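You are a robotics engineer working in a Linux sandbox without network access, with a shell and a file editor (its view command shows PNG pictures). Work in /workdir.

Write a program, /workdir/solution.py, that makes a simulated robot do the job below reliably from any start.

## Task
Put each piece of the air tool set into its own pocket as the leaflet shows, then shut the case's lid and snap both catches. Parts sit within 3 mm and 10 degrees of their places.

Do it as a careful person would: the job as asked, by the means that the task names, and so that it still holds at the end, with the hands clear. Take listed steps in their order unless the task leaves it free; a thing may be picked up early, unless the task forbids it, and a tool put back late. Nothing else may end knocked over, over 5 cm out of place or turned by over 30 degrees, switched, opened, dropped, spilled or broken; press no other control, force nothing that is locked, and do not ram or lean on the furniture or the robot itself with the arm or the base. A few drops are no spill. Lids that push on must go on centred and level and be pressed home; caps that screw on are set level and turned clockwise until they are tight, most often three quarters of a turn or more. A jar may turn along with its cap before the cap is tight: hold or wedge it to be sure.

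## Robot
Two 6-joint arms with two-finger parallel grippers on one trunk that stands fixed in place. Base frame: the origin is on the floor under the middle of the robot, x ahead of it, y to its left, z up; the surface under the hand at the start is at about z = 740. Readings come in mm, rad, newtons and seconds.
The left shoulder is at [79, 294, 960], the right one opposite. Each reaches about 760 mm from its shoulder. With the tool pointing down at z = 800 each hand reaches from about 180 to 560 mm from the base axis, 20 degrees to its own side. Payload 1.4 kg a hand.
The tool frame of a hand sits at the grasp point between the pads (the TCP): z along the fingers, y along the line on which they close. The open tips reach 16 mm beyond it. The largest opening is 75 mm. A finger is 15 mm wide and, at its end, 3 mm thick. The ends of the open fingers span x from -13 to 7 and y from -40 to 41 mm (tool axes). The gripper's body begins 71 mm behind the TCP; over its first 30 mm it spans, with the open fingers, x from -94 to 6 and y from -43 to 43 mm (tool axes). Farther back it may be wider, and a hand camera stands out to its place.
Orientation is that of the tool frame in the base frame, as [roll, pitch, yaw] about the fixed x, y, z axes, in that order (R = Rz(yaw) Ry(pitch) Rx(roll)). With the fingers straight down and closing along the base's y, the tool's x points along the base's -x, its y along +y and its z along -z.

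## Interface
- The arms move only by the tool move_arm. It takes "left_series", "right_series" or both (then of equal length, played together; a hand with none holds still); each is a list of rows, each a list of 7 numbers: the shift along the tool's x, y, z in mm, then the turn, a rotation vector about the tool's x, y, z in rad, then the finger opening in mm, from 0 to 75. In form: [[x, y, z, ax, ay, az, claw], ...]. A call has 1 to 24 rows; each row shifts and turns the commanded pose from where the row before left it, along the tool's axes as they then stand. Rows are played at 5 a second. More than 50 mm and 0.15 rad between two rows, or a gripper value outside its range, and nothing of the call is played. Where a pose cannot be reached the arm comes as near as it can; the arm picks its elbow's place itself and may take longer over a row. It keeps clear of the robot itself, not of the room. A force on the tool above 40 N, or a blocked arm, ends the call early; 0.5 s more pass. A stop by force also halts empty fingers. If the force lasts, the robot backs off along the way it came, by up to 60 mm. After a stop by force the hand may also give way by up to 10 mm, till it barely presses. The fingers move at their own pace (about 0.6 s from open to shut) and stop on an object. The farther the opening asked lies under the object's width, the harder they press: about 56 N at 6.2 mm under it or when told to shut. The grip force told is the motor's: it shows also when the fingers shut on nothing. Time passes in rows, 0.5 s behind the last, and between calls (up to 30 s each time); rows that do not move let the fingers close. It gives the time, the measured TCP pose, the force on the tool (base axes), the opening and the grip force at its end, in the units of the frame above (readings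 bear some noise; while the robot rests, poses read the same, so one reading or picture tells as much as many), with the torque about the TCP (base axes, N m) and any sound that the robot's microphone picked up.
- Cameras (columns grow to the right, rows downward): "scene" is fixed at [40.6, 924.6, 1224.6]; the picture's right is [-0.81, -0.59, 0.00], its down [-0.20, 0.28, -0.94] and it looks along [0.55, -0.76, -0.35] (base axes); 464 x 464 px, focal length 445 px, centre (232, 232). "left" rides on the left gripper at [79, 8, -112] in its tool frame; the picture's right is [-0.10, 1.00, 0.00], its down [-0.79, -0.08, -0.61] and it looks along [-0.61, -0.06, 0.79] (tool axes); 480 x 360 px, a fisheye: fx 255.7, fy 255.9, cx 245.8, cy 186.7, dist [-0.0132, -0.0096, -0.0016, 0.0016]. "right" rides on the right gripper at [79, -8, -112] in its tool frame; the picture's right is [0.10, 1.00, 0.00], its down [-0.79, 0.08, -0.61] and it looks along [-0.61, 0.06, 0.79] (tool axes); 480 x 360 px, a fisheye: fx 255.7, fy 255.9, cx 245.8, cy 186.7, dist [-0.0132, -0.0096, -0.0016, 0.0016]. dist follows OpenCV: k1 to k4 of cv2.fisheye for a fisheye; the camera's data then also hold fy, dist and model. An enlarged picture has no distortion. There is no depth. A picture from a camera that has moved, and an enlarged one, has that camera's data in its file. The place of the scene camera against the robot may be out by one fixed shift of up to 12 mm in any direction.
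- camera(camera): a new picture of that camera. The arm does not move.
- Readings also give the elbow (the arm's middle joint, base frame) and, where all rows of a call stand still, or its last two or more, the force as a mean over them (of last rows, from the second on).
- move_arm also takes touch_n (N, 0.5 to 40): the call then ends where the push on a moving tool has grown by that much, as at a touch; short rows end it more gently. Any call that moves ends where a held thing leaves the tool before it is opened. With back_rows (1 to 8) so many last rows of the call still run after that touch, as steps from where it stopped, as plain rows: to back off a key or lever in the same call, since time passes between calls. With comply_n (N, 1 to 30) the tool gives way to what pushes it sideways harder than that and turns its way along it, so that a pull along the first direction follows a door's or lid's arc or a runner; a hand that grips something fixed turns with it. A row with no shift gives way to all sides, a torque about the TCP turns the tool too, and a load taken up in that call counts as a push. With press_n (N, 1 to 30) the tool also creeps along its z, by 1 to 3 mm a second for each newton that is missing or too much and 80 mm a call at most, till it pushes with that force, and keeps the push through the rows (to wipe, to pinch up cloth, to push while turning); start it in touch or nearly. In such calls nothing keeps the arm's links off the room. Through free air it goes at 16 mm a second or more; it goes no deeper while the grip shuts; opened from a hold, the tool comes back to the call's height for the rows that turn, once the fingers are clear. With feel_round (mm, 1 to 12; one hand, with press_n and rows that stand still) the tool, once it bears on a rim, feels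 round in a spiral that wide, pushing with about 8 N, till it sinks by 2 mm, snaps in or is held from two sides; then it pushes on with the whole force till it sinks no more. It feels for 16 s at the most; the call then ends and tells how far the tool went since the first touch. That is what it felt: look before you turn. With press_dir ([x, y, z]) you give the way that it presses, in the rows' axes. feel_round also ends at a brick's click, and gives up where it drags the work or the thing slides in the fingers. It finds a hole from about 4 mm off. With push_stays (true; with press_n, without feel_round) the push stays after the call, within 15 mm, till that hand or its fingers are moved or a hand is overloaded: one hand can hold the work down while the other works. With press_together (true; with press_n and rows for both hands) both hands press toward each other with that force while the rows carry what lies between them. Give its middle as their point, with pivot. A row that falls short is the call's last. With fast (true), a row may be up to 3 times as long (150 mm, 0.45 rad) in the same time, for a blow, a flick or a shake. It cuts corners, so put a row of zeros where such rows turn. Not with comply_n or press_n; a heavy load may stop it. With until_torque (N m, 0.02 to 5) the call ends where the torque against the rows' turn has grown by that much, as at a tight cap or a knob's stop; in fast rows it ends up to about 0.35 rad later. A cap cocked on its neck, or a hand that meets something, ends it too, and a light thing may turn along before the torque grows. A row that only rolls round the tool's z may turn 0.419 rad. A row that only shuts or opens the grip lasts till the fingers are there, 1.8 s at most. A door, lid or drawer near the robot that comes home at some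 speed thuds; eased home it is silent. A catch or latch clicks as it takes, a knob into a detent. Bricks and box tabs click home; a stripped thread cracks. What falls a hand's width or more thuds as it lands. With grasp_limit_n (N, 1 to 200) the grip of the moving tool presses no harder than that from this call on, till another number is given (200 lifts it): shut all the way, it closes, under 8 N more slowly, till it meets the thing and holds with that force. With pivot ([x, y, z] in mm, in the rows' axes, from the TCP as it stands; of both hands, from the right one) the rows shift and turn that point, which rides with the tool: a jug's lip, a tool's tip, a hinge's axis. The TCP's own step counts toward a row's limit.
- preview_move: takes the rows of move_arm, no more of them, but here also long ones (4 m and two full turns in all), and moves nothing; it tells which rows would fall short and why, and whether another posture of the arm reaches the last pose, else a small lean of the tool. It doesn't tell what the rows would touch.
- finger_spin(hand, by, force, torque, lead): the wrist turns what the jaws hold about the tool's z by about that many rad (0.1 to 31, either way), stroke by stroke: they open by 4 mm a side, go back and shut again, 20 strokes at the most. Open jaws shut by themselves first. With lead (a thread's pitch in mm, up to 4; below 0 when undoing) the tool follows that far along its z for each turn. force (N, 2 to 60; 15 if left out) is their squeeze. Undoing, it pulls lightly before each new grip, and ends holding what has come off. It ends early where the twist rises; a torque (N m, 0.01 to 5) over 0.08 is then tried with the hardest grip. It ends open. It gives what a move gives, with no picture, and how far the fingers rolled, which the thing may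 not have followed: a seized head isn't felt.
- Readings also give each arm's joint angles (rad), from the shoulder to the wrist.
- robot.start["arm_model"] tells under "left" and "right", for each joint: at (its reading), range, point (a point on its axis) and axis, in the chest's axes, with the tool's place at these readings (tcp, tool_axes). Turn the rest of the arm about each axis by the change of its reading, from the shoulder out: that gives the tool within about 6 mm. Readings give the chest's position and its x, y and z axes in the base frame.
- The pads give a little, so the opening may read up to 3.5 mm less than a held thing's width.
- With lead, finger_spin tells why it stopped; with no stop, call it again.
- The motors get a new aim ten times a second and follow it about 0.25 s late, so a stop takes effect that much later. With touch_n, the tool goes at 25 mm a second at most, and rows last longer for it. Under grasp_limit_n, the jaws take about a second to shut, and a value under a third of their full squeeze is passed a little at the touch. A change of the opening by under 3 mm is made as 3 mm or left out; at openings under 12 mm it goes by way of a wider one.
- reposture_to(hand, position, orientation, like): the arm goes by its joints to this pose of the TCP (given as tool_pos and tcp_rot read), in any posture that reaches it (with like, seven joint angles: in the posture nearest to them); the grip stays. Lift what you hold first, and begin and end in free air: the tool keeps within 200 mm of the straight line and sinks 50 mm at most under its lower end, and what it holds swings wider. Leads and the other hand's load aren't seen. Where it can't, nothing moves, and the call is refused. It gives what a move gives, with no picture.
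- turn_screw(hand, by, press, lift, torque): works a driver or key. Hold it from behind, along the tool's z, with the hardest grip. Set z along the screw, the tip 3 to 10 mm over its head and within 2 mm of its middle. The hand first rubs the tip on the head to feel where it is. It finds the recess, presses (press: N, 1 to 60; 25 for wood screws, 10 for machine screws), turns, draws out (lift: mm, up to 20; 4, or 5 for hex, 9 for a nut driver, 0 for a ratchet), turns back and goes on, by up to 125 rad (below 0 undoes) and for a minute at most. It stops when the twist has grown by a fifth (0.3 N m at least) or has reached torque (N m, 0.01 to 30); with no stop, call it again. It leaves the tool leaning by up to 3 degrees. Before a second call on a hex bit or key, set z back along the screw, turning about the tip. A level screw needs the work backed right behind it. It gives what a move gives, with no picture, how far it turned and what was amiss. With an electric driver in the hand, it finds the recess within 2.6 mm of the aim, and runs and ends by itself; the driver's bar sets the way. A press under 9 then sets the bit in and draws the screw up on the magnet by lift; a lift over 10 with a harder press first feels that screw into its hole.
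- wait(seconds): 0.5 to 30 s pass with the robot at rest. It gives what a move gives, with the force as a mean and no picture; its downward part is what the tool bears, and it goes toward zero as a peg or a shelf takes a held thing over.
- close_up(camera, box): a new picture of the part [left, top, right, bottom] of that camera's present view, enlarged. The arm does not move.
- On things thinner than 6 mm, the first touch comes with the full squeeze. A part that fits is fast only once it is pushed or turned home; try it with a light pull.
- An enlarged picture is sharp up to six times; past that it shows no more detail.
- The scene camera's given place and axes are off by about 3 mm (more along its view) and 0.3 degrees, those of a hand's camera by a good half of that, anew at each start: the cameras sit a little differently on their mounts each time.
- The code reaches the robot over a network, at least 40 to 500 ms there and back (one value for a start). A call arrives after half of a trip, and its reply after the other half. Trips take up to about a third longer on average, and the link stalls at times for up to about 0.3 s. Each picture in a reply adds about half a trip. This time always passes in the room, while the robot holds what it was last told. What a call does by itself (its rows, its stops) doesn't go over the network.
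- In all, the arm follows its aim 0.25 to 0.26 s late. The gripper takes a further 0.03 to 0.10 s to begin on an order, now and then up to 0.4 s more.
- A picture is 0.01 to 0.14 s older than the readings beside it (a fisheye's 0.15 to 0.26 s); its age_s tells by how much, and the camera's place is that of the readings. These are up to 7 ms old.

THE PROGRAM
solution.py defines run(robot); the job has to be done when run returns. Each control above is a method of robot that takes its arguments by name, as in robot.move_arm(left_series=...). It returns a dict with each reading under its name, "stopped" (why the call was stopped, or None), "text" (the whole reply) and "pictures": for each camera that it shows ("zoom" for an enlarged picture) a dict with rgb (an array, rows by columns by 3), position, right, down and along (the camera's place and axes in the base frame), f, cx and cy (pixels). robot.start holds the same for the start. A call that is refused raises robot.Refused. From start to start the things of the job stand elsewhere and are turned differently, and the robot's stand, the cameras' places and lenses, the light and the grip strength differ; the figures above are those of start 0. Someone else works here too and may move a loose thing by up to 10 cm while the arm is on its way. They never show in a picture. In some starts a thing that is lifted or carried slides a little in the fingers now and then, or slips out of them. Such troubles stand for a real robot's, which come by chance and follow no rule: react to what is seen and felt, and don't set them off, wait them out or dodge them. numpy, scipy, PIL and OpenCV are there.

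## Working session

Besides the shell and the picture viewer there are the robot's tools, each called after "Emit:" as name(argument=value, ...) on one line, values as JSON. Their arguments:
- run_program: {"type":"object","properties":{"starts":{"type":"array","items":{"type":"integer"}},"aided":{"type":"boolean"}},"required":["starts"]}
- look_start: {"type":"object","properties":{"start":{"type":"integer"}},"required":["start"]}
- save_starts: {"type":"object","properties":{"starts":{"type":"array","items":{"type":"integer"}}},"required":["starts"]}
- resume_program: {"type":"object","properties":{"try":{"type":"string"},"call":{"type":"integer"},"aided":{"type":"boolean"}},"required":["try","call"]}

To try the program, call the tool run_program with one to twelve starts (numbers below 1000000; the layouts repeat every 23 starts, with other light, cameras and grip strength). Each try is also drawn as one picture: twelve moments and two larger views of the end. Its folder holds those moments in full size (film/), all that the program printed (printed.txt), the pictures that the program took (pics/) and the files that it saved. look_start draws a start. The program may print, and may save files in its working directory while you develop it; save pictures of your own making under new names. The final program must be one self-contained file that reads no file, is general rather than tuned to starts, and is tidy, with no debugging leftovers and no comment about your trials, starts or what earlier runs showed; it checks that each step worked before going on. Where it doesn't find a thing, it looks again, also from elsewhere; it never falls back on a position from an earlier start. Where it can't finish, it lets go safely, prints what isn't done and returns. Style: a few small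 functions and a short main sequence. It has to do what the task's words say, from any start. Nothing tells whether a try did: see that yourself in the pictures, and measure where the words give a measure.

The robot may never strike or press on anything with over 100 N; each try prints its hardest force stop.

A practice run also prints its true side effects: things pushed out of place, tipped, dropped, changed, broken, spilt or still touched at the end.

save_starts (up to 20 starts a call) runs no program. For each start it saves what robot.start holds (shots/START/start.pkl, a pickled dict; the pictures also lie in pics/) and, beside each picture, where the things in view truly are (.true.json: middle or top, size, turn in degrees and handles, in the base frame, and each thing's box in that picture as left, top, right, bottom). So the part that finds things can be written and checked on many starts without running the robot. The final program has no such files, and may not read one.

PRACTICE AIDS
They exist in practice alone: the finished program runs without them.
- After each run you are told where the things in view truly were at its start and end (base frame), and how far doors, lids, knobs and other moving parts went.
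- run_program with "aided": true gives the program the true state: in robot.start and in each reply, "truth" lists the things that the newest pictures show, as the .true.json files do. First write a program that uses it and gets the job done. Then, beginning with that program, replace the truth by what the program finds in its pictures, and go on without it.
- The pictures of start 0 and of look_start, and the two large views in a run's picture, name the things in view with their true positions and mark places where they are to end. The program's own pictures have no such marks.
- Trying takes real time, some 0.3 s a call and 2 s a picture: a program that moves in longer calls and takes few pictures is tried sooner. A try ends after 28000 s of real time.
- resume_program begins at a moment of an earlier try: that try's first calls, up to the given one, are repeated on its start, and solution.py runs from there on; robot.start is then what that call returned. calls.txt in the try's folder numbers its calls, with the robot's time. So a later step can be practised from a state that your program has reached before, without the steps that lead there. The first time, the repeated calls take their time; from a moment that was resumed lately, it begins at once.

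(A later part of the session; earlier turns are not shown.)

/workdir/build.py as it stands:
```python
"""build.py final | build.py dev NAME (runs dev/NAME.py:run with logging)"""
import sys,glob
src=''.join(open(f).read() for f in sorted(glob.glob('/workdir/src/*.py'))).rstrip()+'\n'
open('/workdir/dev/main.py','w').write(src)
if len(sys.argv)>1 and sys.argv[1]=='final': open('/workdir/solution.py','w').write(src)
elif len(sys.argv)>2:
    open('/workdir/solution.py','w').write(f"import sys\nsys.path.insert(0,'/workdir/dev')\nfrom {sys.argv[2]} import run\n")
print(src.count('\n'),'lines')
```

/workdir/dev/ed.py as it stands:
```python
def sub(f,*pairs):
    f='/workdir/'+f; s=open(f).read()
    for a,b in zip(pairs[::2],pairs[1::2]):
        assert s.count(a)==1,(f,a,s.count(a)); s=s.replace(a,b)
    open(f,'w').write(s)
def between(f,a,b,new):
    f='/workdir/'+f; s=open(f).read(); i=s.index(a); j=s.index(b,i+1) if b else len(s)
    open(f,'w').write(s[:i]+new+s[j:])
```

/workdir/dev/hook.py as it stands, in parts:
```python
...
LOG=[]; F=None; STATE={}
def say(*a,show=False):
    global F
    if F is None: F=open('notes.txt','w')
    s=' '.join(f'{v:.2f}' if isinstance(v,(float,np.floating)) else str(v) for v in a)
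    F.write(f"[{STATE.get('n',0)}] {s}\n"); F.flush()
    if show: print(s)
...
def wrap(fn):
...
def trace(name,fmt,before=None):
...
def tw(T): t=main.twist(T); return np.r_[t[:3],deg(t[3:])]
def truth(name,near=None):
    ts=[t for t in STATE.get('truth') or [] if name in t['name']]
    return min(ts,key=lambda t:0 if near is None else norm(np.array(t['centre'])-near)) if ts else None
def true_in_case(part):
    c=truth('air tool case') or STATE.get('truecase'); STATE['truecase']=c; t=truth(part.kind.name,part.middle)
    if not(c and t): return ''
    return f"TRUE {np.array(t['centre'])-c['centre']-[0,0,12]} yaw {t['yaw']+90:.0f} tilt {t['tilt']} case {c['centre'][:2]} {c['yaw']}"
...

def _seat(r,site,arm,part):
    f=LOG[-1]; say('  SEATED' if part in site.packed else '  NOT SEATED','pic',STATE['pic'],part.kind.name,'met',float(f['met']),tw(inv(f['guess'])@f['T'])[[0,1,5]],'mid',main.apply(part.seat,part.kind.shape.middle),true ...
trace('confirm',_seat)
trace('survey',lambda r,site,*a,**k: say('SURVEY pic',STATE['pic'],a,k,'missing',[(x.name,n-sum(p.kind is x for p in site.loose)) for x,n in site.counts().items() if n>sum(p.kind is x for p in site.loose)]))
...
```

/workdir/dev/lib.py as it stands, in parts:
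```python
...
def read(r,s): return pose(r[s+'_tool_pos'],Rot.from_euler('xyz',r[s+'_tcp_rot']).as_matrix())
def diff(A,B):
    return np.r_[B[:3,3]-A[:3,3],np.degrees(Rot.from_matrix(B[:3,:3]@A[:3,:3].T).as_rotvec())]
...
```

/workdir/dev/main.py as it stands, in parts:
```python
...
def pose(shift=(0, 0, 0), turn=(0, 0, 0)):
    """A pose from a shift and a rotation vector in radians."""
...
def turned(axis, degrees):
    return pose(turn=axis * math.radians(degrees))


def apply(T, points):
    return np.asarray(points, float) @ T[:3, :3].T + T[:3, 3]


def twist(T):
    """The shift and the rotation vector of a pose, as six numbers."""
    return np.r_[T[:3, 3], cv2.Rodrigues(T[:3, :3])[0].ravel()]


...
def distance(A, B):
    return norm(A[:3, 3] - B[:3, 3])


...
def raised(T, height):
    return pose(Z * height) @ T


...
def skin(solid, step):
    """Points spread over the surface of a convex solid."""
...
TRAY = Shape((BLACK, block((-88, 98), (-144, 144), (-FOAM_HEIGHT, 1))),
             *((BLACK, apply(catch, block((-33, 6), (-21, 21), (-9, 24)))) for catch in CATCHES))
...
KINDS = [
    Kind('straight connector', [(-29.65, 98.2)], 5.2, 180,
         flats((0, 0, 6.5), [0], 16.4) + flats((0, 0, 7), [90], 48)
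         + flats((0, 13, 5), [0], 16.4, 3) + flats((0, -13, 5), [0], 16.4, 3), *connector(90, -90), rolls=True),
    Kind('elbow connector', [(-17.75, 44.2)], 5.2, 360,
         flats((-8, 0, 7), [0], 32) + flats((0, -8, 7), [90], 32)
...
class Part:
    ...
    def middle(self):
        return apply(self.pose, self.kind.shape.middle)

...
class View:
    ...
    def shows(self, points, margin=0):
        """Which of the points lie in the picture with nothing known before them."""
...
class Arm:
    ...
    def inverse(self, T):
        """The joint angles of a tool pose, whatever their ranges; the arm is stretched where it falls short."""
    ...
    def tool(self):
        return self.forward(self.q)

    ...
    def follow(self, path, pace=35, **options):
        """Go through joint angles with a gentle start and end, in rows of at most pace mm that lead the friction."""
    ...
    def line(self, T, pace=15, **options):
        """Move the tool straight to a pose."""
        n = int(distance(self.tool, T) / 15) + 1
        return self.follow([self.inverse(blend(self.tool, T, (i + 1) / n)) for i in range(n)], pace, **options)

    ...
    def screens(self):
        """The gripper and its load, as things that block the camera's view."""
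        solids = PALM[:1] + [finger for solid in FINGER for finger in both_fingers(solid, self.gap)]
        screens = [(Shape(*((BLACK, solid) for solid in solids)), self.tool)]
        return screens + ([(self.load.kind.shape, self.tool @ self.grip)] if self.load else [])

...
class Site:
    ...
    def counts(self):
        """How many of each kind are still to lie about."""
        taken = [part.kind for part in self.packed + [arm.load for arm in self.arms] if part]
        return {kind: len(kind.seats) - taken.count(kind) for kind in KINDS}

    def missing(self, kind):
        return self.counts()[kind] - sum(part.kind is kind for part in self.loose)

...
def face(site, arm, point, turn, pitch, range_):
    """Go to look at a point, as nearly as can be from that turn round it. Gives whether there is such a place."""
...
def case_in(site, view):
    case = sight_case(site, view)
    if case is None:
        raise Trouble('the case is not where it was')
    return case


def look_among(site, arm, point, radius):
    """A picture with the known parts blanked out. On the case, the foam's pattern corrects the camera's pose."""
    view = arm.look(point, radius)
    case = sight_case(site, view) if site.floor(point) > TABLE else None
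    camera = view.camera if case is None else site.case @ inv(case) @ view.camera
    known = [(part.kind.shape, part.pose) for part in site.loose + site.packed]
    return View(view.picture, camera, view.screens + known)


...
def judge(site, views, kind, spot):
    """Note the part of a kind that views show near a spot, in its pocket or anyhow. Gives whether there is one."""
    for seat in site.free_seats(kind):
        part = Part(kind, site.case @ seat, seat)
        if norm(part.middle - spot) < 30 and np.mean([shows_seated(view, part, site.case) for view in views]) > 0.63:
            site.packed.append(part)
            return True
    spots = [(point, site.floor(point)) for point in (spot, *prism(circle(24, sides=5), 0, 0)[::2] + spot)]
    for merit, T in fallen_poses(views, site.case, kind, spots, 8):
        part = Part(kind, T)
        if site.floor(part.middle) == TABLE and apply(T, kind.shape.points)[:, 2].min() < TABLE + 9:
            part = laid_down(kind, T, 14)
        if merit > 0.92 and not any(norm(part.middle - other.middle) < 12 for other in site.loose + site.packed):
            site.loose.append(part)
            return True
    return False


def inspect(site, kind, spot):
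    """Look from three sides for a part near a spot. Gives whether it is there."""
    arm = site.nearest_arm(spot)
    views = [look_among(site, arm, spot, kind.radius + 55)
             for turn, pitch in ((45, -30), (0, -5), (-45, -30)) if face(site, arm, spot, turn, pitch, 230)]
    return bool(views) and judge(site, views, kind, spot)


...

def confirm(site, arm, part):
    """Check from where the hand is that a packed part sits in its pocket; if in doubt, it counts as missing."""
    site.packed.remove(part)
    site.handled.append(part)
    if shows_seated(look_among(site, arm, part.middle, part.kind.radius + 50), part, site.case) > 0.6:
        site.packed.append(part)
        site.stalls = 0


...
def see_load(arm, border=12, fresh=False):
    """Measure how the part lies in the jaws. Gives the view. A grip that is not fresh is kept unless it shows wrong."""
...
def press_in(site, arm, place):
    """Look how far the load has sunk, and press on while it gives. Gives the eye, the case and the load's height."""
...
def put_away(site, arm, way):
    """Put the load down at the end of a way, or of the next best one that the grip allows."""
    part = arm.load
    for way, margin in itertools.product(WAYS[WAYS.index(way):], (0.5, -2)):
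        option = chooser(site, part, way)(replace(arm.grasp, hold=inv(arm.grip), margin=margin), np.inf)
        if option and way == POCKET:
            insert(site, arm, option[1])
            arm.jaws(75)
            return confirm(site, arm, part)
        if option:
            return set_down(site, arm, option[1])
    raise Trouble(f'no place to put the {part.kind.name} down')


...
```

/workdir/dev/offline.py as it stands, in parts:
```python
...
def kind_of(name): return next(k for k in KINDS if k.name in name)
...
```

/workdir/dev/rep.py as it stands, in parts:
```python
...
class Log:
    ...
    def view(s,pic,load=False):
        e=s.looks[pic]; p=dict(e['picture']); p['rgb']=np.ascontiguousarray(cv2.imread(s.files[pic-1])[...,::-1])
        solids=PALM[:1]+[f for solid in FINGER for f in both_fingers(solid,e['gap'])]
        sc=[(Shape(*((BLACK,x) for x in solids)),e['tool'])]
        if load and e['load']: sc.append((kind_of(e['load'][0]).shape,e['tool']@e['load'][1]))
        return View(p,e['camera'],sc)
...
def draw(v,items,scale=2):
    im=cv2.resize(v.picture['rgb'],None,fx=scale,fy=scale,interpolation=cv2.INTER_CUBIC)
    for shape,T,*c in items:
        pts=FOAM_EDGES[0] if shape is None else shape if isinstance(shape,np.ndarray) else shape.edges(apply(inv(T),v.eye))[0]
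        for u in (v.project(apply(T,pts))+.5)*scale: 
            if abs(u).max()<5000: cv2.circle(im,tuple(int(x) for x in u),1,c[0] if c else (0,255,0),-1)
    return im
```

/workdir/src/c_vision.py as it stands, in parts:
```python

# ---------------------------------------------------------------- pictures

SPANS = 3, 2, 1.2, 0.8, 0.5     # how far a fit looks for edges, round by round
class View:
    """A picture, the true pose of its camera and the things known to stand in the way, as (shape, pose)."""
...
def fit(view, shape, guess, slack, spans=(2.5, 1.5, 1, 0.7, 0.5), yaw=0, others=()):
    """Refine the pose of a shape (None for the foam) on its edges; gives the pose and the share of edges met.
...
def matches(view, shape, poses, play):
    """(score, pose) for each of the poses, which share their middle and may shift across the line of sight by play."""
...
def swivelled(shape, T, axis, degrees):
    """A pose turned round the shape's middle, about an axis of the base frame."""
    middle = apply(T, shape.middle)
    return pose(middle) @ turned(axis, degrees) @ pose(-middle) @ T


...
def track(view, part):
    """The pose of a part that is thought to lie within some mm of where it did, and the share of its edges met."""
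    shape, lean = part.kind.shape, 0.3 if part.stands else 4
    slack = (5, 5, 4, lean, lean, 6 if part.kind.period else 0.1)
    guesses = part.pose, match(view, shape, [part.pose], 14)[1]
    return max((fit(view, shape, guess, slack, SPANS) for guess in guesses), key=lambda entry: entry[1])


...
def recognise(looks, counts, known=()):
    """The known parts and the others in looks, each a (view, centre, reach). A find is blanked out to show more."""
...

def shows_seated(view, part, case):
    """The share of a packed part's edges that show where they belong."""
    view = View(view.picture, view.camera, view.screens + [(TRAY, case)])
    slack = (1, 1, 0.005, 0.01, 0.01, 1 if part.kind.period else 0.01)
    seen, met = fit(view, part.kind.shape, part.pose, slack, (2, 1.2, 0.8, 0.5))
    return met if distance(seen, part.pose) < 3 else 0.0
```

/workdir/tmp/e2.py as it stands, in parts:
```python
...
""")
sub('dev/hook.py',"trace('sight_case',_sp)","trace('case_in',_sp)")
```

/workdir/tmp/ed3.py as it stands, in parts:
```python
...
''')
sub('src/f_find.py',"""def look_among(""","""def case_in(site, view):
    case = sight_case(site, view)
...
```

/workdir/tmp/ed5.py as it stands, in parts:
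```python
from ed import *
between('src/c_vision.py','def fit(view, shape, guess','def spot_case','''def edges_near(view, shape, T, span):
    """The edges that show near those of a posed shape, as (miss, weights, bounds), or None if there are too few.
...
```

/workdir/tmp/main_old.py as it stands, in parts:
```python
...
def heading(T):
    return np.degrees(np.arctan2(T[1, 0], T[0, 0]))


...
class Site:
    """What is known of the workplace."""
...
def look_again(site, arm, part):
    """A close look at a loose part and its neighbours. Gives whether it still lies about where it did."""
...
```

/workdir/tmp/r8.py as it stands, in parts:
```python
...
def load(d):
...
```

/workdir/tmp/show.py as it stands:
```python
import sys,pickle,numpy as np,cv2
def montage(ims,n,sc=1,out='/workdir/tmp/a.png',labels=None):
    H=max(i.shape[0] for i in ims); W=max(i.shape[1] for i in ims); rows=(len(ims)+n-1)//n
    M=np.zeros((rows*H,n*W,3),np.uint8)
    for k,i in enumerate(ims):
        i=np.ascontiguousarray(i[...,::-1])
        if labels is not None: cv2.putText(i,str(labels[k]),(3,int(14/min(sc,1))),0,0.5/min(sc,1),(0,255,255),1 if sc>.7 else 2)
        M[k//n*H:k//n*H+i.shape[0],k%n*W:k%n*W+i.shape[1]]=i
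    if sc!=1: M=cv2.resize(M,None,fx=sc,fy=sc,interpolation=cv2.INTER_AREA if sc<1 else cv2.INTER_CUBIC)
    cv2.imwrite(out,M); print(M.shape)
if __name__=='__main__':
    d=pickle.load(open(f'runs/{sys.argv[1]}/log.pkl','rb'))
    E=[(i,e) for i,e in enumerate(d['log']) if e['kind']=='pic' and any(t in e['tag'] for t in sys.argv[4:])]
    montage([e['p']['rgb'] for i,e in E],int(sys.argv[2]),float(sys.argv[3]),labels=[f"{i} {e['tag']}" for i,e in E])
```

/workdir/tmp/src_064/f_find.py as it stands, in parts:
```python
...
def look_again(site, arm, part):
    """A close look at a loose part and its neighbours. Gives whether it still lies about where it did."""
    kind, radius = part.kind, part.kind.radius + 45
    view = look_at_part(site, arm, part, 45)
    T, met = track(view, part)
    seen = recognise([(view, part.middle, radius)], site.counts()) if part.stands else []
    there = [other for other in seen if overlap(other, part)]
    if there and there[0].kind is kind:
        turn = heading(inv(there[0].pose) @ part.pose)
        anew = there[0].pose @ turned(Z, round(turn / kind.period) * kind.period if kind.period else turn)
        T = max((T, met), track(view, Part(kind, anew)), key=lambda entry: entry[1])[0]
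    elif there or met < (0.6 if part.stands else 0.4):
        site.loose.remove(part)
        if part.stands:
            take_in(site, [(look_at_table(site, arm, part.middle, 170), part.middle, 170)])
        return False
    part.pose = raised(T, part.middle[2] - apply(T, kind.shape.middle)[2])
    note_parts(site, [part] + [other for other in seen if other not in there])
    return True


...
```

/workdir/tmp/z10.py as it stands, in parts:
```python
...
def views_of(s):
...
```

```bash
cd /workdir; cat > tmp/ed6.py <<'EOF'
from ed import *
between('src/c_vision.py','def shows_seated(','\n# ----------' if '\n# ----------' in open('/workdir/src/c_vision.py').read().split('def shows_seated(')[1] else None,'''def end_for_end(view, kind, T):
    """Whether the colours show a lying rod the other way round than a pose has it; its edges do not tell."""
    if not kind.rolls or kind.period < 360:
        return False
    ways = matches(view, kind.shape, [T, swivelled(kind.shape, T, T[:3, 2], 180)], 3)
    return np.diff([score for score, _ in ways])[0] > 0.05


def propped(part):
    """The poses of a packed part with one of its far ends up on the pocket's rim."""
    shape, rise = part.kind.shape, part.kind.depth / 2
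    return [raised(swivelled(shape, part.pose, axis, way * np.degrees(2 * rise / length)), rise)
            for axis, length in zip(part.pose[:3, 1::-1].T, shape.high - shape.low) if length > 40 for way in (1, -1)]


def shows_seated(views, part, case):
    """Whether views show a part in its pocket. Only from far apart do they also tell that it lies right down."""
    kind, shape = part.kind, part.kind.shape
    views = [View(view.picture, view.camera, view.screens + [(TRAY, case)]) for view in views]
    deep = max(norm(a.eye - b.eye) for a in views for b in views) > 130
    play = 1.5 if deep else 0.005
    slack = (1.5, 1.5, play, play, 0.01 if kind.rolls else play, 1.5 if kind.period else 0.01)
    fits = (fit(views[0], shape, guess, slack, SPANS[1:], others=views[1:])
            for guess in [part.pose] + propped(part) * deep)
    seen, met = max(fits, key=lambda entry: entry[1])
    rise = (apply(seen, shape.points) - apply(part.pose, shape.points))[:, 2].max()
    return (met > (0.52 if deep else 0.6) and rise < 2.8 and distance(seen, part.pose) < 3.5
            and not any(end_for_end(view, kind, seen) for view in views))

''')
sub('src/f_find.py',
'''    T, met = track(view, part)
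    seen = recognise([(view, part.middle, radius)], site.counts()) if part.stands else []
''','''    T, met = track(view, part)
    looks = [(View(view.picture, view.camera, view.screens), part.middle, radius)] if part.stands else []
    seen = recognise(looks, site.counts())
''',
'''    part.pose = raised(T, part.middle[2] - apply(T, kind.shape.middle)[2])
''','''    if end_for_end(view, kind, T):
        T = track(view, Part(kind, swivelled(kind.shape, T, T[:3, 2], 180)))[0]
    part.pose = raised(T, part.middle[2] - apply(T, kind.shape.middle)[2])
''')
EOF
./py tmp/ed6.py; grep -n "def look_among" src/*.py; tail -c 600 src/c_vision.py | cat -A | tail -5; head -3 src/d_arm.py; grep -n "stalls\|handled" src/*.py | cut -c1-170
```

```text
src/f_find.py:102:def look_among(site, arm, point, radius):
    seen, met = max(fits, key=lambda entry: entry[1])$
    rise = (apply(seen, shape.points) - apply(part.pose, shape.points))[:, 2].max()$
    return (met > (0.52 if deep else 0.6) and rise < 2.8 and distance(seen, part.pose) < 3.5$
            and not any(end_for_end(view, kind, seen) for view in views))$
$

# ---------------------------------------------------------------- arms

src/e_plan.py:22:    handled: list = field(default_factory=list)     # their last poses tell where to look for a missing one
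src/e_plan.py:24:    stalls: int = 0         # how often a part was gone for since the last one was packed
src/e_plan.py:28:        return np.clip(self.stalls - 2, 0, 4) * CHANCE.uniform(-1, 1)
src/f_find.py:86:    filled = [part for part in {*site.packed, *site.handled} if part.seat is not None]
src/f_find.py:174:    site.handled.append(part)
src/f_find.py:177:        site.stalls = 0
src/h_handle.py:69:    site.handled.append(part)
src/h_handle.py:70:    site.stalls += 1
src/h_handle.py:71:    bearable = strain(arm, part.pose @ grasp.hold) + 1 + site.stalls
src/j_main.py:50:    holders, hindering = lid_arms(site)[::-1 if site.stalls % 2 else 1], in_the_way(site, FULL_DRAW)
src/j_main.py:86:    lost = [part for part in site.handled if part.kind is kind and part not in site.loose + site.packed]
src/j_main.py:97:            site.handled = [part for part in site.handled if part not in lost[-1:]]
src/j_main.py:134:        site.handled.append(part)
```

```bash
cd /workdir; cat > tmp/ed7.py <<'EOF'
from ed import *
sub('src/f_find.py',
'''def look_among(site, arm, point, radius):
    """A picture with the known parts blanked out. On the case, the foam's pattern corrects the camera's pose."""''',
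'''def look_among(site, arm, point, radius, spared=None):
    """A picture with the known parts blanked out. On the case, the foam's pattern corrects the camera's pose."""''',
'for part in site.loose + site.packed]\n    return View(view.picture, camera','for part in site.loose + site.packed if part is not spared]\n    return View(view.picture, camera',
'''norm(part.middle - spot) < 30 and np.mean([shows_seated(view, part, site.case) for view in views]) > 0.63:''',
'''norm(part.middle - spot) < 30 and shows_seated(views, part, site.case):''',
'''def inspect(site, kind, spot):''','''def sides(site, arm, spot):
    """Take an arm to three sides of a spot, one after another."""
    return (turn for turn, pitch in ((45, -30), (0, -5), (-45, -30)) if face(site, arm, spot, turn, pitch, 230))


def inspect(site, kind, spot):''',
'''    views = [look_among(site, arm, spot, kind.radius + 55)
             for turn, pitch in ((45, -30), (0, -5), (-45, -30)) if face(site, arm, spot, turn, pitch, 230)]
''','''    views = [look_among(site, arm, spot, kind.radius + 55) for _ in sides(site, arm, spot)]
''')
s=open('/workdir/src/f_find.py').read(); print(repr(s[-200:]))
between('src/f_find.py','def confirm(',None,'''def confirm(site, arm, parts, spot=None):
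    """Check packed parts from three sides of a spot, or else from where the hand is. One in doubt counts as missing."""
    rounds = [[look_among(site, arm, part.middle, part.kind.radius + 50, part) for part in parts]
              for _ in ([None] if spot is None else sides(site, arm, spot))]
    for part, views in zip(parts, zip(*rounds)):
        if shows_seated(views, part, site.case):
            site.stalls = 0
        else:
            site.packed.remove(part)
            site.handled.append(part)


def review(site):
    """Check every packed part once more."""
    for arm in site.arms:
        parts = [part for part in site.packed if part.seat[1, 3] * arm.sign > 0]
        confirm(site, arm, parts, apply(site.case, (0, 70 * arm.sign, 0)))
''')
sub('src/j_main.py','''            return confirm(site, arm, part)
''','''            return confirm(site, arm, [part], part.middle if part.kind.radius > 50 else None)
''')
sub('dev/hook.py','''def _seat(r,site,arm,part):
    f=LOG[-1]; say('  SEATED' if part in site.packed else '  NOT SEATED','pic',STATE['pic'],part.kind.name,'met',float(f['met']),tw(inv(f['guess'])@f['T'])[[0,1,5]],'mid',main.apply(part.seat,part.kind.shape.middle),true_in_case(part)[:48])
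trace('confirm',_seat)''','''def _seat(r,views,part,case):
    f=max((e for e in LOG[STATE['l0']:] if e['kind']=='fit'),key=lambda e:e['met']); sh=part.kind.shape
    rise=(main.apply(f['T'],sh.points)-main.apply(part.pose,sh.points))[:,2].max(); base=max(norm(a.eye-b.eye) for a in views for b in views)
    say('  SEATED' if r else '  NOT SEATED','pic',STATE['pic'],part.kind.name,'views',len(views),'base',round(base),'met',float(f['met']),'rise',float(rise),'d',main.distance(f['T'],part.pose),'mid',main.apply(part.seat,sh.middle),true_in_case(part)[:40])
trace('shows_seated',_seat,lambda *a: STATE.update(l0=len(LOG)))''')
EOF
./py tmp/ed7.py; python3 build.py; head -3 src/g_grasp.py; sed -n 1,30p src/e_plan.py; ./py -c "
import main
for k in main.KINDS: print(k.name, round(k.radius), (k.shape.high-k.shape.low).round(), len(main.propped(main.Part(k,k.seats[0]))), [round(float((main.apply(T,k.shape.points)[:,2].min()+k.depth)),1) for T in main.propped(main.Part(k,k.seats[0]))])"
```

```text
'ce(site, arm, apply(site.case, (0, 70 * arm.sign, 0)), 0, -20, 240):\n            for part in [part for part in site.packed if part.seat[1, 3] * arm.sign > 0]:\n                confirm(site, arm, part)\n'
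2187 lines

# ---------------------------------------------------------------- planning a grasp


# ---------------------------------------------------------------- the workplace, and ways through it

CHANCE = np.random.default_rng(0)
BODY = [((-200, -400, 0), (166, 400, 850)), ((-200, -400, 0), (30, 400, 1100)),
        ((-200, 225, 0), (125, 375, 1020)), ((-200, -375, 0), (125, -225, 1020))]


@dataclass
class Site:
    """What is known of the workplace."""
    arms: list
    case: np.ndarray = None
    home: np.ndarray = None     # where the case stood at first
    drawn: float = 0        # how far it has been drawn from there toward the robot
    steep: bool = False     # whether the hand on the lid points down, as it has to for sliding the case
    lid: float = LID_OPEN
    holder: Arm = None      # the arm that holds the lid
    tab_miss: np.ndarray = 0    # how far that arm has to aim off at the open lid's tab
    loose: list = field(default_factory=list)
    packed: list = field(default_factory=list)
    handled: list = field(default_factory=list)     # their last poses tell where to look for a missing one
    standing: list = field(default_factory=list)    # spots where the table is known to bear
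    stalls: int = 0         # how often a part was gone for since the last one was packed

    def whim(self):
        """A random cost, which grows while the work makes no headway so that other ways get tried."""
        return np.clip(self.stalls - 2, 0, 4) * CHANCE.uniform(-1, 1)

    def other(self, arm):
straight connector 27 [16. 48. 16.] 2 [0.4, 0.4]
elbow connector 24 [32. 32. 16.] 0 []
tee connector 30 [32. 48. 16.] 2 [0.4, 0.4]
tire chuck 56 [ 18. 108.  18.] 2 [-0.1, -0.1]
blow gun 73 [ 74. 123.  22.] 4 [0.5, 0.5, 4.9, 0.3]
steel nipple 24 [19. 16. 41.] 0 []
tape roll 35 [48. 48. 18.] 4 [0.1, 0.1, 0.1, 0.1]
dial gauge 45 [71. 50. 24.] 4 [0.2, 3.1, 0.4, 0.4]
hex reducer 22 [24. 21. 30.] 0 []
quick coupler 28 [25. 25. 44.] 0 []
```

```bash
cd /workdir; cat > tmp/z12.py <<'EOF'
from z10 import *
import main
half=int(sys.argv[1]); res=collections.defaultdict(list); last={}
_f=main.fit
def f(*a,**k):
    r=_f(*a,**k); last.setdefault('f',[]).append(r); return r
main.fit=f
ZS={'straight connector':767.5,'elbow connector':767,'tee connector':767,'tire chuck':768,'blow gun':766,'steel nipple':774,'tape roll':767,'dial gauge':766,'hex reducer':772,'quick coupler':770}
T3=[s for s in S if len(s['pics'])==3]
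for s in T3[half::2]:
    L=Log(s['run']); raw=[L.view(p) for p in s['pics']]; Ms=[c@inv(v.camera) for c,v in zip(s['cams'],raw)]
    tr={(t['name'],tuple(t['centre'])):t for p in s['pics'] for t in L.looks[p]['truth'] or []}.values(); case=inv(Ms[0]); state=[]
    for k in KINDS:
        for seat in k.seats:
            ts=[t for t in tr if k.name in t['name'] and norm(np.array(t['centre'])-apply(case@seat,k.shape.middle))<17]
            yaw=round((ts[0]['yaw']+90)/k.period)*k.period if ts and 0<k.period<360 else 0
            state.append((k,seat@turned(Z,yaw),'empty' if not ts else 'ok' if abs(ts[0]['centre'][2]-ZS[k.name])<1 else 'bad'))
    for k,seat,st in state:
        vs=[View(v.picture,c,[(sh,M@T) for sh,T in v.screens]+[(kk.shape,ss) for kk,ss,t in state if t!='empty' and ss is not seat]) for v,c,M in zip(raw,s['cams'],Ms)]
        pts=apply(seat,k.skin[k.skin[:,2]>k.depth+2])
        if min(View(v.picture,v.camera,v.screens[:1]).shows(pts).mean() for v in vs)<0.85: continue
        last.clear(); r=main.shows_seated(vs,Part(k,seat,seat),pose()); T,met=max(last['f'],key=lambda e:e[1])
        rise=(apply(T,k.shape.points)-apply(seat,k.shape.points))[:,2].max()
        res[k.name,st].append((bool(r),met,rise,distance(T,seat),s['run'],s['pics'][0]))
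pickle.dump(dict(res),open(f'tmp/z12_{half}.pkl','wb'))
EOF
export OMP_NUM_THREADS=1; (./py tmp/z12.py 0 & ./py tmp/z12.py 1; wait); cat > tmp/z13.py <<'EOF'
import pickle,numpy as np,collections
R=collections.defaultdict(list)
for h in (0,1):
    for k,v in pickle.load(open(f'tmp/z12_{h}.pkl','rb')).items(): R[k]+=v
for (n,st),v in sorted(R.items()):
    a=np.array([x[:4] for x in v],float)
    print(f'{n:19}{st:6} n {len(v):3} accepted {int(a[:,0].sum()):3} met {a[:,1].min():.2f}..{a[:,1].max():.2f} rise {a[:,2].min():.1f}..{a[:,2].max():.1f} d ..{a[:,3].max():.1f}',[x[4:] for x in v if x[0]!=(st=='ok')])
EOF
python3 tmp/z13.py
```

```text
Traceback (most recent call last):
  File "/workdir/tmp/z12.py", line 22, in <module>
    last.clear(); r=main.shows_seated(vs,Part(k,seat,seat),pose()); T,met=max(last['f'],key=lambda e:e[1])
                    ~~~~~~~~~~~~~~~~~^^^^^^^^^^^^^^^^^^^^^^^^^^^^^
  File "/workdir/dev/main.py", line 768, in shows_seated
    for guess in [part.pose] + propped(part) * deep)
                               ~~~~~~~~~~~~~~^~~~~~
TypeError: can't multiply sequence by non-int of type 'numpy.bool'
Traceback (most recent call last):
  File "/workdir/tmp/z12.py", line 22, in <module>
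    last.clear(); r=main.shows_seated(vs,Part(k,seat,seat),pose()); T,met=max(last['f'],key=lambda e:e[1])
                    ~~~~~~~~~~~~~~~~~^^^^^^^^^^^^^^^^^^^^^^^^^^^^^
  File "/workdir/dev/main.py", line 768, in shows_seated
    for guess in [part.pose] + propped(part) * deep)
                               ~~~~~~~~~~~~~~^~~~~~
TypeError: can't multiply sequence by non-int of type 'numpy.bool'
Traceback (most recent call last):
  File "/workdir/tmp/z13.py", line 4, in <module>
    for k,v in pickle.load(open(f'tmp/z12_{h}.pkl','rb')).items(): R[k]+=v
                           ~~~~^^^^^^^^^^^^^^^^^^^^^^^^^
FileNotFoundError: [Errno 2] No such file or directory: 'tmp/z12_0.pkl'
```

```bash
cd /workdir; ./py -c "
from ed import *
sub('src/c_vision.py','''    fits = (fit(views[0], shape, guess, slack, SPANS[1:], others=views[1:])
            for guess in [part.pose] + propped(part) * deep)
''','''    guesses = [part.pose, *(propped(part) if deep else ())]
    fits = (fit(views[0], shape, guess, slack, SPANS[1:], others=views[1:]) for guess in guesses)
''')"; python3 build.py; export OMP_NUM_THREADS=1; (./py tmp/z12.py 0 & ./py tmp/z12.py 1; wait); python3 tmp/z13.py
```

```text
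2187 lines
blow gun           empty  n   4 accepted   0 met 0.33..0.42 rise 1.6..8.5 d ..3.8 []
blow gun           ok     n   4 accepted   4 met 0.84..0.85 rise 0.7..1.1 d ..1.9 []
dial gauge         bad    n   1 accepted   0 met 0.58..0.58 rise 8.7..8.7 d ..2.6 []
dial gauge         empty  n   3 accepted   0 met 0.25..0.25 rise 8.9..9.0 d ..4.5 []
dial gauge         ok     n  13 accepted  13 met 0.80..0.95 rise -0.8..0.0 d ..1.6 []
elbow connector    empty  n   1 accepted   0 met 0.34..0.34 rise 1.1..1.1 d ..2.1 []
elbow connector    ok     n  46 accepted  46 met 0.75..0.94 rise 0.0..1.0 d ..2.2 []
hex reducer        empty  n  30 accepted   0 met 0.07..0.38 rise -6.8..3.5 d ..7.2 []
hex reducer        ok     n  37 accepted  37 met 0.77..0.98 rise -0.3..0.7 d ..1.4 []
quick coupler      empty  n  10 accepted   0 met 0.19..0.32 rise -3.8..-0.4 d ..4.1 []
quick coupler      ok     n  14 accepted  14 met 0.70..0.86 rise -0.4..0.2 d ..1.9 []
steel nipple       bad    n   5 accepted   0 met 0.20..0.30 rise -0.9..0.3 d ..1.2 []
steel nipple       empty  n  41 accepted   0 met 0.10..0.18 rise -1.1..1.8 d ..2.0 []
steel nipple       ok     n  91 accepted  90 met 0.51..0.83 rise -0.1..0.7 d ..1.3 [('061_start91', 190)]
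straight connector ok     n  19 accepted  18 met 0.67..0.96 rise 0.0..4.9 d ..3.1 [('063_start107', 55)]
tape roll          ok     n   5 accepted   5 met 0.88..0.99 rise 0.6..1.1 d ..1.4 []
tee connector      empty  n   3 accepted   0 met 0.25..0.28 rise -0.2..4.8 d ..3.0 []
tee connector      ok     n  21 accepted  21 met 0.76..0.92 rise 0.3..1.3 d ..1.5 []
tire chuck         bad    n   5 accepted   0 met 0.52..0.87 rise 5.1..6.5 d ..3.8 []
tire chuck         empty  n   1 accepted   0 met 0.25..0.25 rise 2.4..2.4 d ..2.2 []
tire chuck         ok     n   7 accepted   7 met 0.83..0.94 rise 0.3..1.5 d ..2.2 []
```

```bash
cd /workdir; cat > tmp/z14.py <<'EOF'
from z10 import *
s=[s for s in S if s['run']=='063_start107' and s['pics'][0]==55][0]
k=kind_of('straight'); s=dict(s,name=k.name,seat=k.seats[0]); vs=views_of(s); P=Part(k,k.seats[0])
ims=[]
for g in [P.pose]+propped(P):
    T,m=fit(vs[0],k.shape,g,(1.5,1.5,1.5,1.5,0.01,1.5),SPANS[1:],others=vs[1:]); print(round(m,2),tw(inv(P.pose)@T))
    if not ims: ims=[draw(v,[(k.shape,T)],1) for v in vs]
L=Log(s['run']); print([t for t in L.looks[57]['truth'] if 'straight' in t['name'] or 'case' in t['name']])
montage(ims,3)
EOF
./py tmp/z14.py
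```

```text
0.62 [-0.7 -0.2 -1.   1.   0.   0.4]
0.56 [-1.4  1.3  1.9  9.1 -0.1  1.2]
0.67 [-1.8 -0.3  2.6 -5.5 -0.  -0.8]
[{'name': 'straight connector', 'centre': [423.0, 149.0, 767.0], 'size': [48.0, 17.0, 17.0], 'yaw': 90.0, 'tilt': 0, 'foot_top_z': [759.0, 776.0]}, {'name': 'left case catch', 'centre': [346.0, 135.0, 757.0], 'handles': [[335.0, 135.0, 763.0]], 'moves': 'turns', 'axis': [0.0, -1.0, 0.0], 'pivot': [359.0, 135.0, 749.0], 'now': 60.0, 'shut_open': [0.0, 60.0]}, {'name': 'air tool case', 'centre': [451.0, 50.0, 752.0], 'size': [284.0, 193.0, 24.0], 'yaw': -90.0, 'tilt': 0, 'foot_top_z': [740.0, 764.0]}]
(480, 1440, 3)
```

View /workdir/tmp/a.png

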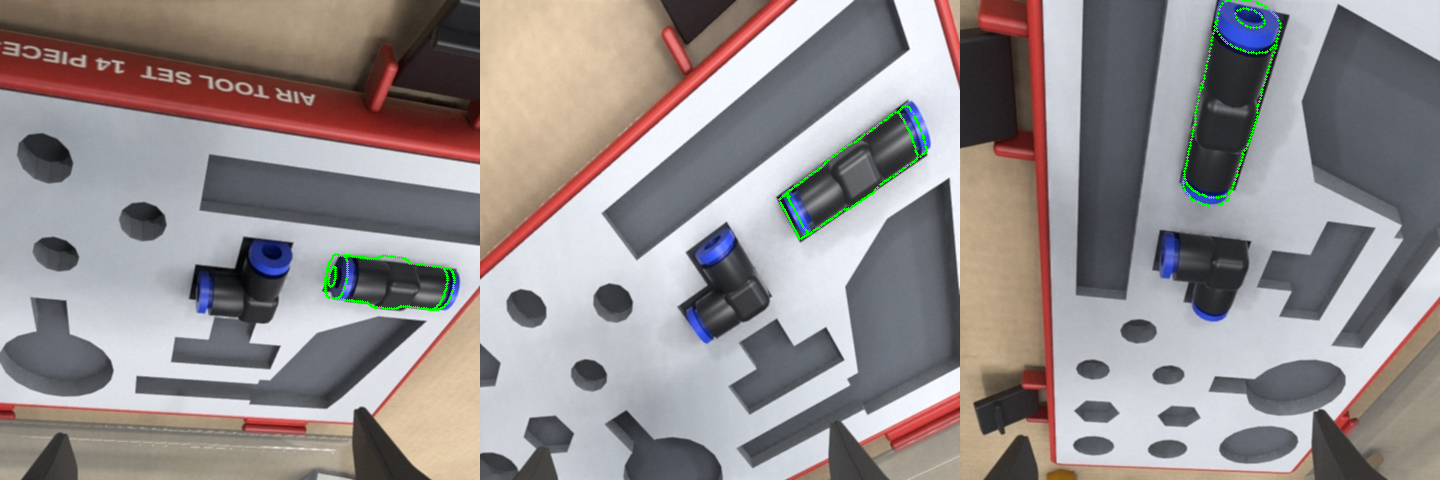

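```bash
cd /workdir; ./py -c "
from ed import *
sub('src/c_vision.py','''    guesses = [part.pose, *(propped(part) if deep else ())]
''','''    guesses = [part.pose @ pose(1.4 * way) for way in (0 * X, X, -X, Y, -Y)] + (propped(part) if deep else [])
''','(0.52 if deep else 0.6)','(0.5 if deep else 0.6)')"; python3 build.py; export OMP_NUM_THREADS=1; time (./py tmp/z12.py 0 & ./py tmp/z12.py 1; wait); python3 tmp/z13.py; cat dev/offline.py | head -40
```

```text
2187 lines
blow gun           empty  n   4 accepted   0 met 0.36..0.43 rise 0.6..5.9 d ..3.5 []
blow gun           ok     n   4 accepted   4 met 0.84..0.89 rise 0.5..1.1 d ..2.0 []
dial gauge         bad    n   1 accepted   0 met 0.58..0.58 rise 8.7..8.7 d ..2.6 []
dial gauge         empty  n   3 accepted   0 met 0.25..0.25 rise 8.9..9.0 d ..4.5 []
dial gauge         ok     n  13 accepted  13 met 0.82..0.95 rise -0.8..-0.0 d ..1.6 []
elbow connector    empty  n   1 accepted   0 met 0.35..0.35 rise 1.0..1.0 d ..2.1 []
elbow connector    ok     n  46 accepted  46 met 0.78..0.95 rise 0.0..1.0 d ..2.2 []
hex reducer        empty  n  30 accepted   0 met 0.10..0.40 rise -6.8..2.4 d ..7.1 []
hex reducer        ok     n  37 accepted  37 met 0.77..0.98 rise -0.3..0.7 d ..1.4 []
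quick coupler      empty  n  10 accepted   0 met 0.23..0.35 rise -4.0..-1.6 d ..4.1 []
quick coupler      ok     n  14 accepted  14 met 0.72..0.86 rise -0.5..0.2 d ..1.9 []
steel nipple       bad    n   5 accepted   0 met 0.21..0.32 rise 0.1..0.5 d ..2.2 []
steel nipple       empty  n  41 accepted   0 met 0.10..0.18 rise -1.8..2.0 d ..2.6 []
steel nipple       ok     n  91 accepted  91 met 0.52..0.84 rise -0.1..0.7 d ..1.3 []
straight connector ok     n  19 accepted  19 met 0.82..0.97 rise 0.2..0.8 d ..2.0 []
tape roll          ok     n   5 accepted   5 met 0.88..0.99 rise 0.6..1.1 d ..1.2 []
tee connector      empty  n   3 accepted   0 met 0.26..0.32 rise -1.1..0.9 d ..2.9 []
tee connector      ok     n  21 accepted  21 met 0.77..0.92 rise 0.3..1.3 d ..1.5 []
tire chuck         bad    n   5 accepted   0 met 0.52..0.87 rise -1.0..5.8 d ..3.8 []
tire chuck         empty  n   1 accepted   0 met 0.26..0.26 rise -2.5..-2.5 d ..3.0 []
tire chuck         ok     n   7 accepted   7 met 0.84..0.94 rise 0.5..1.9 d ..2.2 []
import sys,pickle,time; sys.path[:0]=['/workdir/dev','/workdir/tmp']
import os; os.chdir('/workdir')
from main import *; import main
from lay import things
np.set_printoptions(precision=1,suppress=True,linewidth=200)
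class R: pass
def kind_of(name): return next(k for k in KINDS if k.name in name)
def make(s):
    r=R(); r.start=pickle.load(open(f'/workdir/shots/{s}/start.pkl','rb'))
    site=Site([Arm(r,x) for x in('left','right')]); th=things(s)
    c=[t for t in th if t['name']=='air tool case'][0]['centre'] if s!=13 else (552,0)
    site.case=pose((c[0]-1,c[1],764))
    site.home=site.case
    for t in th:
        if 'yaw' in t and 'case' not in t['name']:
            k=kind_of(t['name']); T=turned(Z,t['yaw']+(90 if k.period!=60 else 30))
            T[:3,3]=np.r_[t['centre'][:2],740]-apply(T,k.shape.middle)*(1,1,0); site.loose.append(Part(k,T))
    site.standing=[p.middle[:2] for p in site.loose]
    for a in site.arms: a.motors=a.inverse(park_pose(a))
    return site
real	2m46.501s
user	5m21.246s
sys	0m1.615s
```

```bash
cd /workdir; python3 - <<'EOF'
import pickle
for h in (0,1):
    for x in pickle.load(open(f'tmp/z12_{h}.pkl','rb')).get(('tire chuck','bad'),[]): print(x[0],[round(float(v),2) for v in x[1:4]],x[4:])
EOF
cat > tmp/z15.py <<'EOF'
from rep import *
import main_old as O, main as N, re, collections
half=int(sys.argv[1]); out=[]
runs=[os.path.basename(d) for d in sorted(glob.glob('runs/06[13]*'))][half::2]
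class A: pass
for run in runs:
    L=Log(run)
    if not L.dir.endswith(run): continue
    for pic,name in re.findall(r'again pic (\d+) ([a-z ]+?) (?:\(|False)',open(L.dir+'/notes.txt').read()):
        pic=int(pic); fs=[e for e in L.fits(pic) if e['name']==name]
        if not fs or pic not in L.looks: continue
        guess=fs[0]['guess']; row=[]
        if not Part(kind_of(name),guess).stands: continue
        for M in (O,N):
            k=next(x for x in M.KINDS if x.name==name); part=M.Part(k,guess.copy()); v=L.view(pic); v=M.View(v.picture,v.camera,v.screens)
            site=M.Site([]); site.loose=[part]; site.arms=[]; M.look_at_part=lambda *a: v; M.take_in=lambda *a: None; M.look_at_table=lambda *a: None
            ok=M.look_again(site,None,part); row.append((ok,part.pose))
        k=kind_of(name); ts=[t for t in L.looks[pic]['truth'] or [] if name in t['name']]
        if not ts: continue
        t=min(ts,key=lambda t:norm(np.array(t['centre'])-apply(row[1][1],k.shape.middle)))
        errs=[(ok,norm((apply(T,k.shape.middle)-t['centre'])[:2]),abs((heading(T)-t['yaw']-(30 if k.period==60 else 90)+k.period/2)%k.period-k.period/2) if k.period else 0) for ok,T in row]
        out.append((run,pic,name,errs,norm(tw(inv(row[0][1])@row[1][1]))))
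print(len(out),'changed',sum(o[4]>0.5 for o in out))
for o in out:
    if o[4]>2 or o[3][0][0]!=o[3][1][0]: print(o[:3],[(e[0],round(float(e[1]),1),round(float(e[2]))) for e in o[3]])
EOF
export OMP_NUM_THREADS=1; time (./py tmp/z15.py 0 & ./py tmp/z15.py 1; wait)
```

```text
False [0.87, 5.36, 3.53] ('055_start27', 71)
False [0.52, -1.02, 2.58] ('061_start91', 190)
False [0.83, 5.08, 3.81] ('055_start36', 120)
False [0.7, 5.79, 2.78] ('061_start91', 82)
False [0.68, 5.8, 3.3] ('061_start91', 209)
211 changed 51
('061_start72', 146, 'hex reducer') [(True, 4.8, 3), (True, 3.4, 1)]
('061_start79', 51, 'elbow connector') [(True, 221.2, 58), (True, 222.9, 54)]
('061_start81', 61, 'elbow connector') [(True, 8.3, 2), (True, 4.9, 2)]
('061_start87', 130, 'hex reducer') [(True, 14.0, 7), (True, 2.8, 2)]
('063_start100', 68, 'blow gun') [(True, 4.5, 1), (True, 6.6, 0)]
('063_start108', 58, 'elbow connector') [(True, 6.1, 2), (True, 3.3, 0)]
('063_start108', 73, 'tee connector') [(True, 7.9, 1), (True, 7.4, 0)]
('063_start111', 123, 'dial gauge') [(True, 2.5, 0), (True, 2.0, 1)]
266 changed 51
('061_start74', 128, 'dial gauge') [(True, 2.4, 1), (True, 1.8, 1)]
('061_start78', 65, 'tire chuck') [(True, 4.8, 3), (True, 4.5, 0)]
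('061_start78', 117, 'dial gauge') [(True, 6.9, 1), (True, 6.9, 0)]
('061_start78', 151, 'hex reducer') [(True, 6.5, 1), (True, 4.2, 1)]
('061_start91', 67, 'tire chuck') [(True, 5.7, 180), (True, 4.8, 0)]
('061_start91', 71, 'tire chuck') [(True, 3.6, 180), (True, 2.7, 0)]
('061_start91', 75, 'tire chuck') [(True, 4.6, 180), (True, 3.4, 0)]
('061_start91', 127, 'tape roll') [(True, 8.7, 0), (True, 2.3, 0)]
('063_start105', 132, 'dial gauge') [(True, 8.4, 1), (True, 5.5, 0)]
('063_start107', 49, 'elbow connector') [(True, 3.3, 1), (True, 5.5, 0)]
('063_start109', 111, 'tape roll') [(True, 6.1, 0), (True, 7.5, 0)]
('063_start93', 97, 'steel nipple') [(True, 6.2, 1), (True, 3.8, 0)]
('063_start93', 151, 'hex reducer') [(True, 5.4, 1), (True, 5.4, 1)]
('063_start93', 161, 'quick coupler') [(True, 5.1, 0), (True, 4.6, 0)]
('063_start98', 129, 'hex reducer') [(True, 11.1, 27), (True, 4.2, 2)]
real	6m1.417s
user	11m27.852s
sys	0m5.124s
```

```bash
cd /workdir; cat > dev/t_fault.py <<'EOF'
"""dev-only: the first placing of the chuck (or straight connector) is spoiled on purpose"""
from hook import *
M=main; F={}
_sink=M.sink
def sink(site,arm,place):
    name=arm.load.kind.name
    if F.get('rim')==name:
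        F['rim']=None; depth=-place[2,3]; goal=place@M.pose((0,F['way']*3.2,0)); bias=np.zeros(6)
        for i in range(4):
            aim=M.case_in(site,M.see_load(arm,50))@goal@M.pose(bias[:3])@inv(arm.grip)
            arm.follow([arm.inverse(M.raised(aim,depth+up)) for up in (9,-min(depth+3,7))],2,still=1)
            eye,case,height=M.press_in(site,arm,place); miss=M.twist(inv(case@goal)@arm.tool@arm.grip)
            if (abs(miss[0])<1.1 and abs(miss[1])<1.0) or i==3: break
            bias-=0.5*np.clip(miss,-2.5,2.5)*(1,1,0,0,0,0); arm.line(M.raised(arm.tool,16-min(height,0)),6,still=1)
        say('FAULT propped',name,miss[:3]); return case
    if name=='tire chuck' and F.get('flip'): F['flip']=False; say('FAULT reversed')
    return _sink(site,arm,place)
M.sink=sink
def flip(part):
    t=truth('tire chuck')
    if F.get('flip') and part.kind.name=='tire chuck' and t and abs((M.heading(part.pose)-t['yaw']-90+180)%360-180)<90:
        part.pose=M.swivelled(part.kind.shape,part.pose,M.Z,180)
_again=M.look_again
def again(site,arm,part):
    r=_again(site,arm,part); flip(part); return r
M.look_again=again
def go(robot):
    n=int(abs(sum(np.ravel(robot.start['pictures']['scene']['position'])))*10)%6
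    F.update([dict(rim='tire chuck',way=1),dict(rim='tire chuck',way=-1),dict(flip=True),dict(rim='tire chuck',way=1),dict(rim='straight connector',way=-1),dict(rim='tire chuck',way=-1)][n]); say('PLAN',dict(F),show=True)
    M.run(robot)
run=wrap(go)
EOF
python3 build.py dev t_fault
```

```text
2187 lines
```

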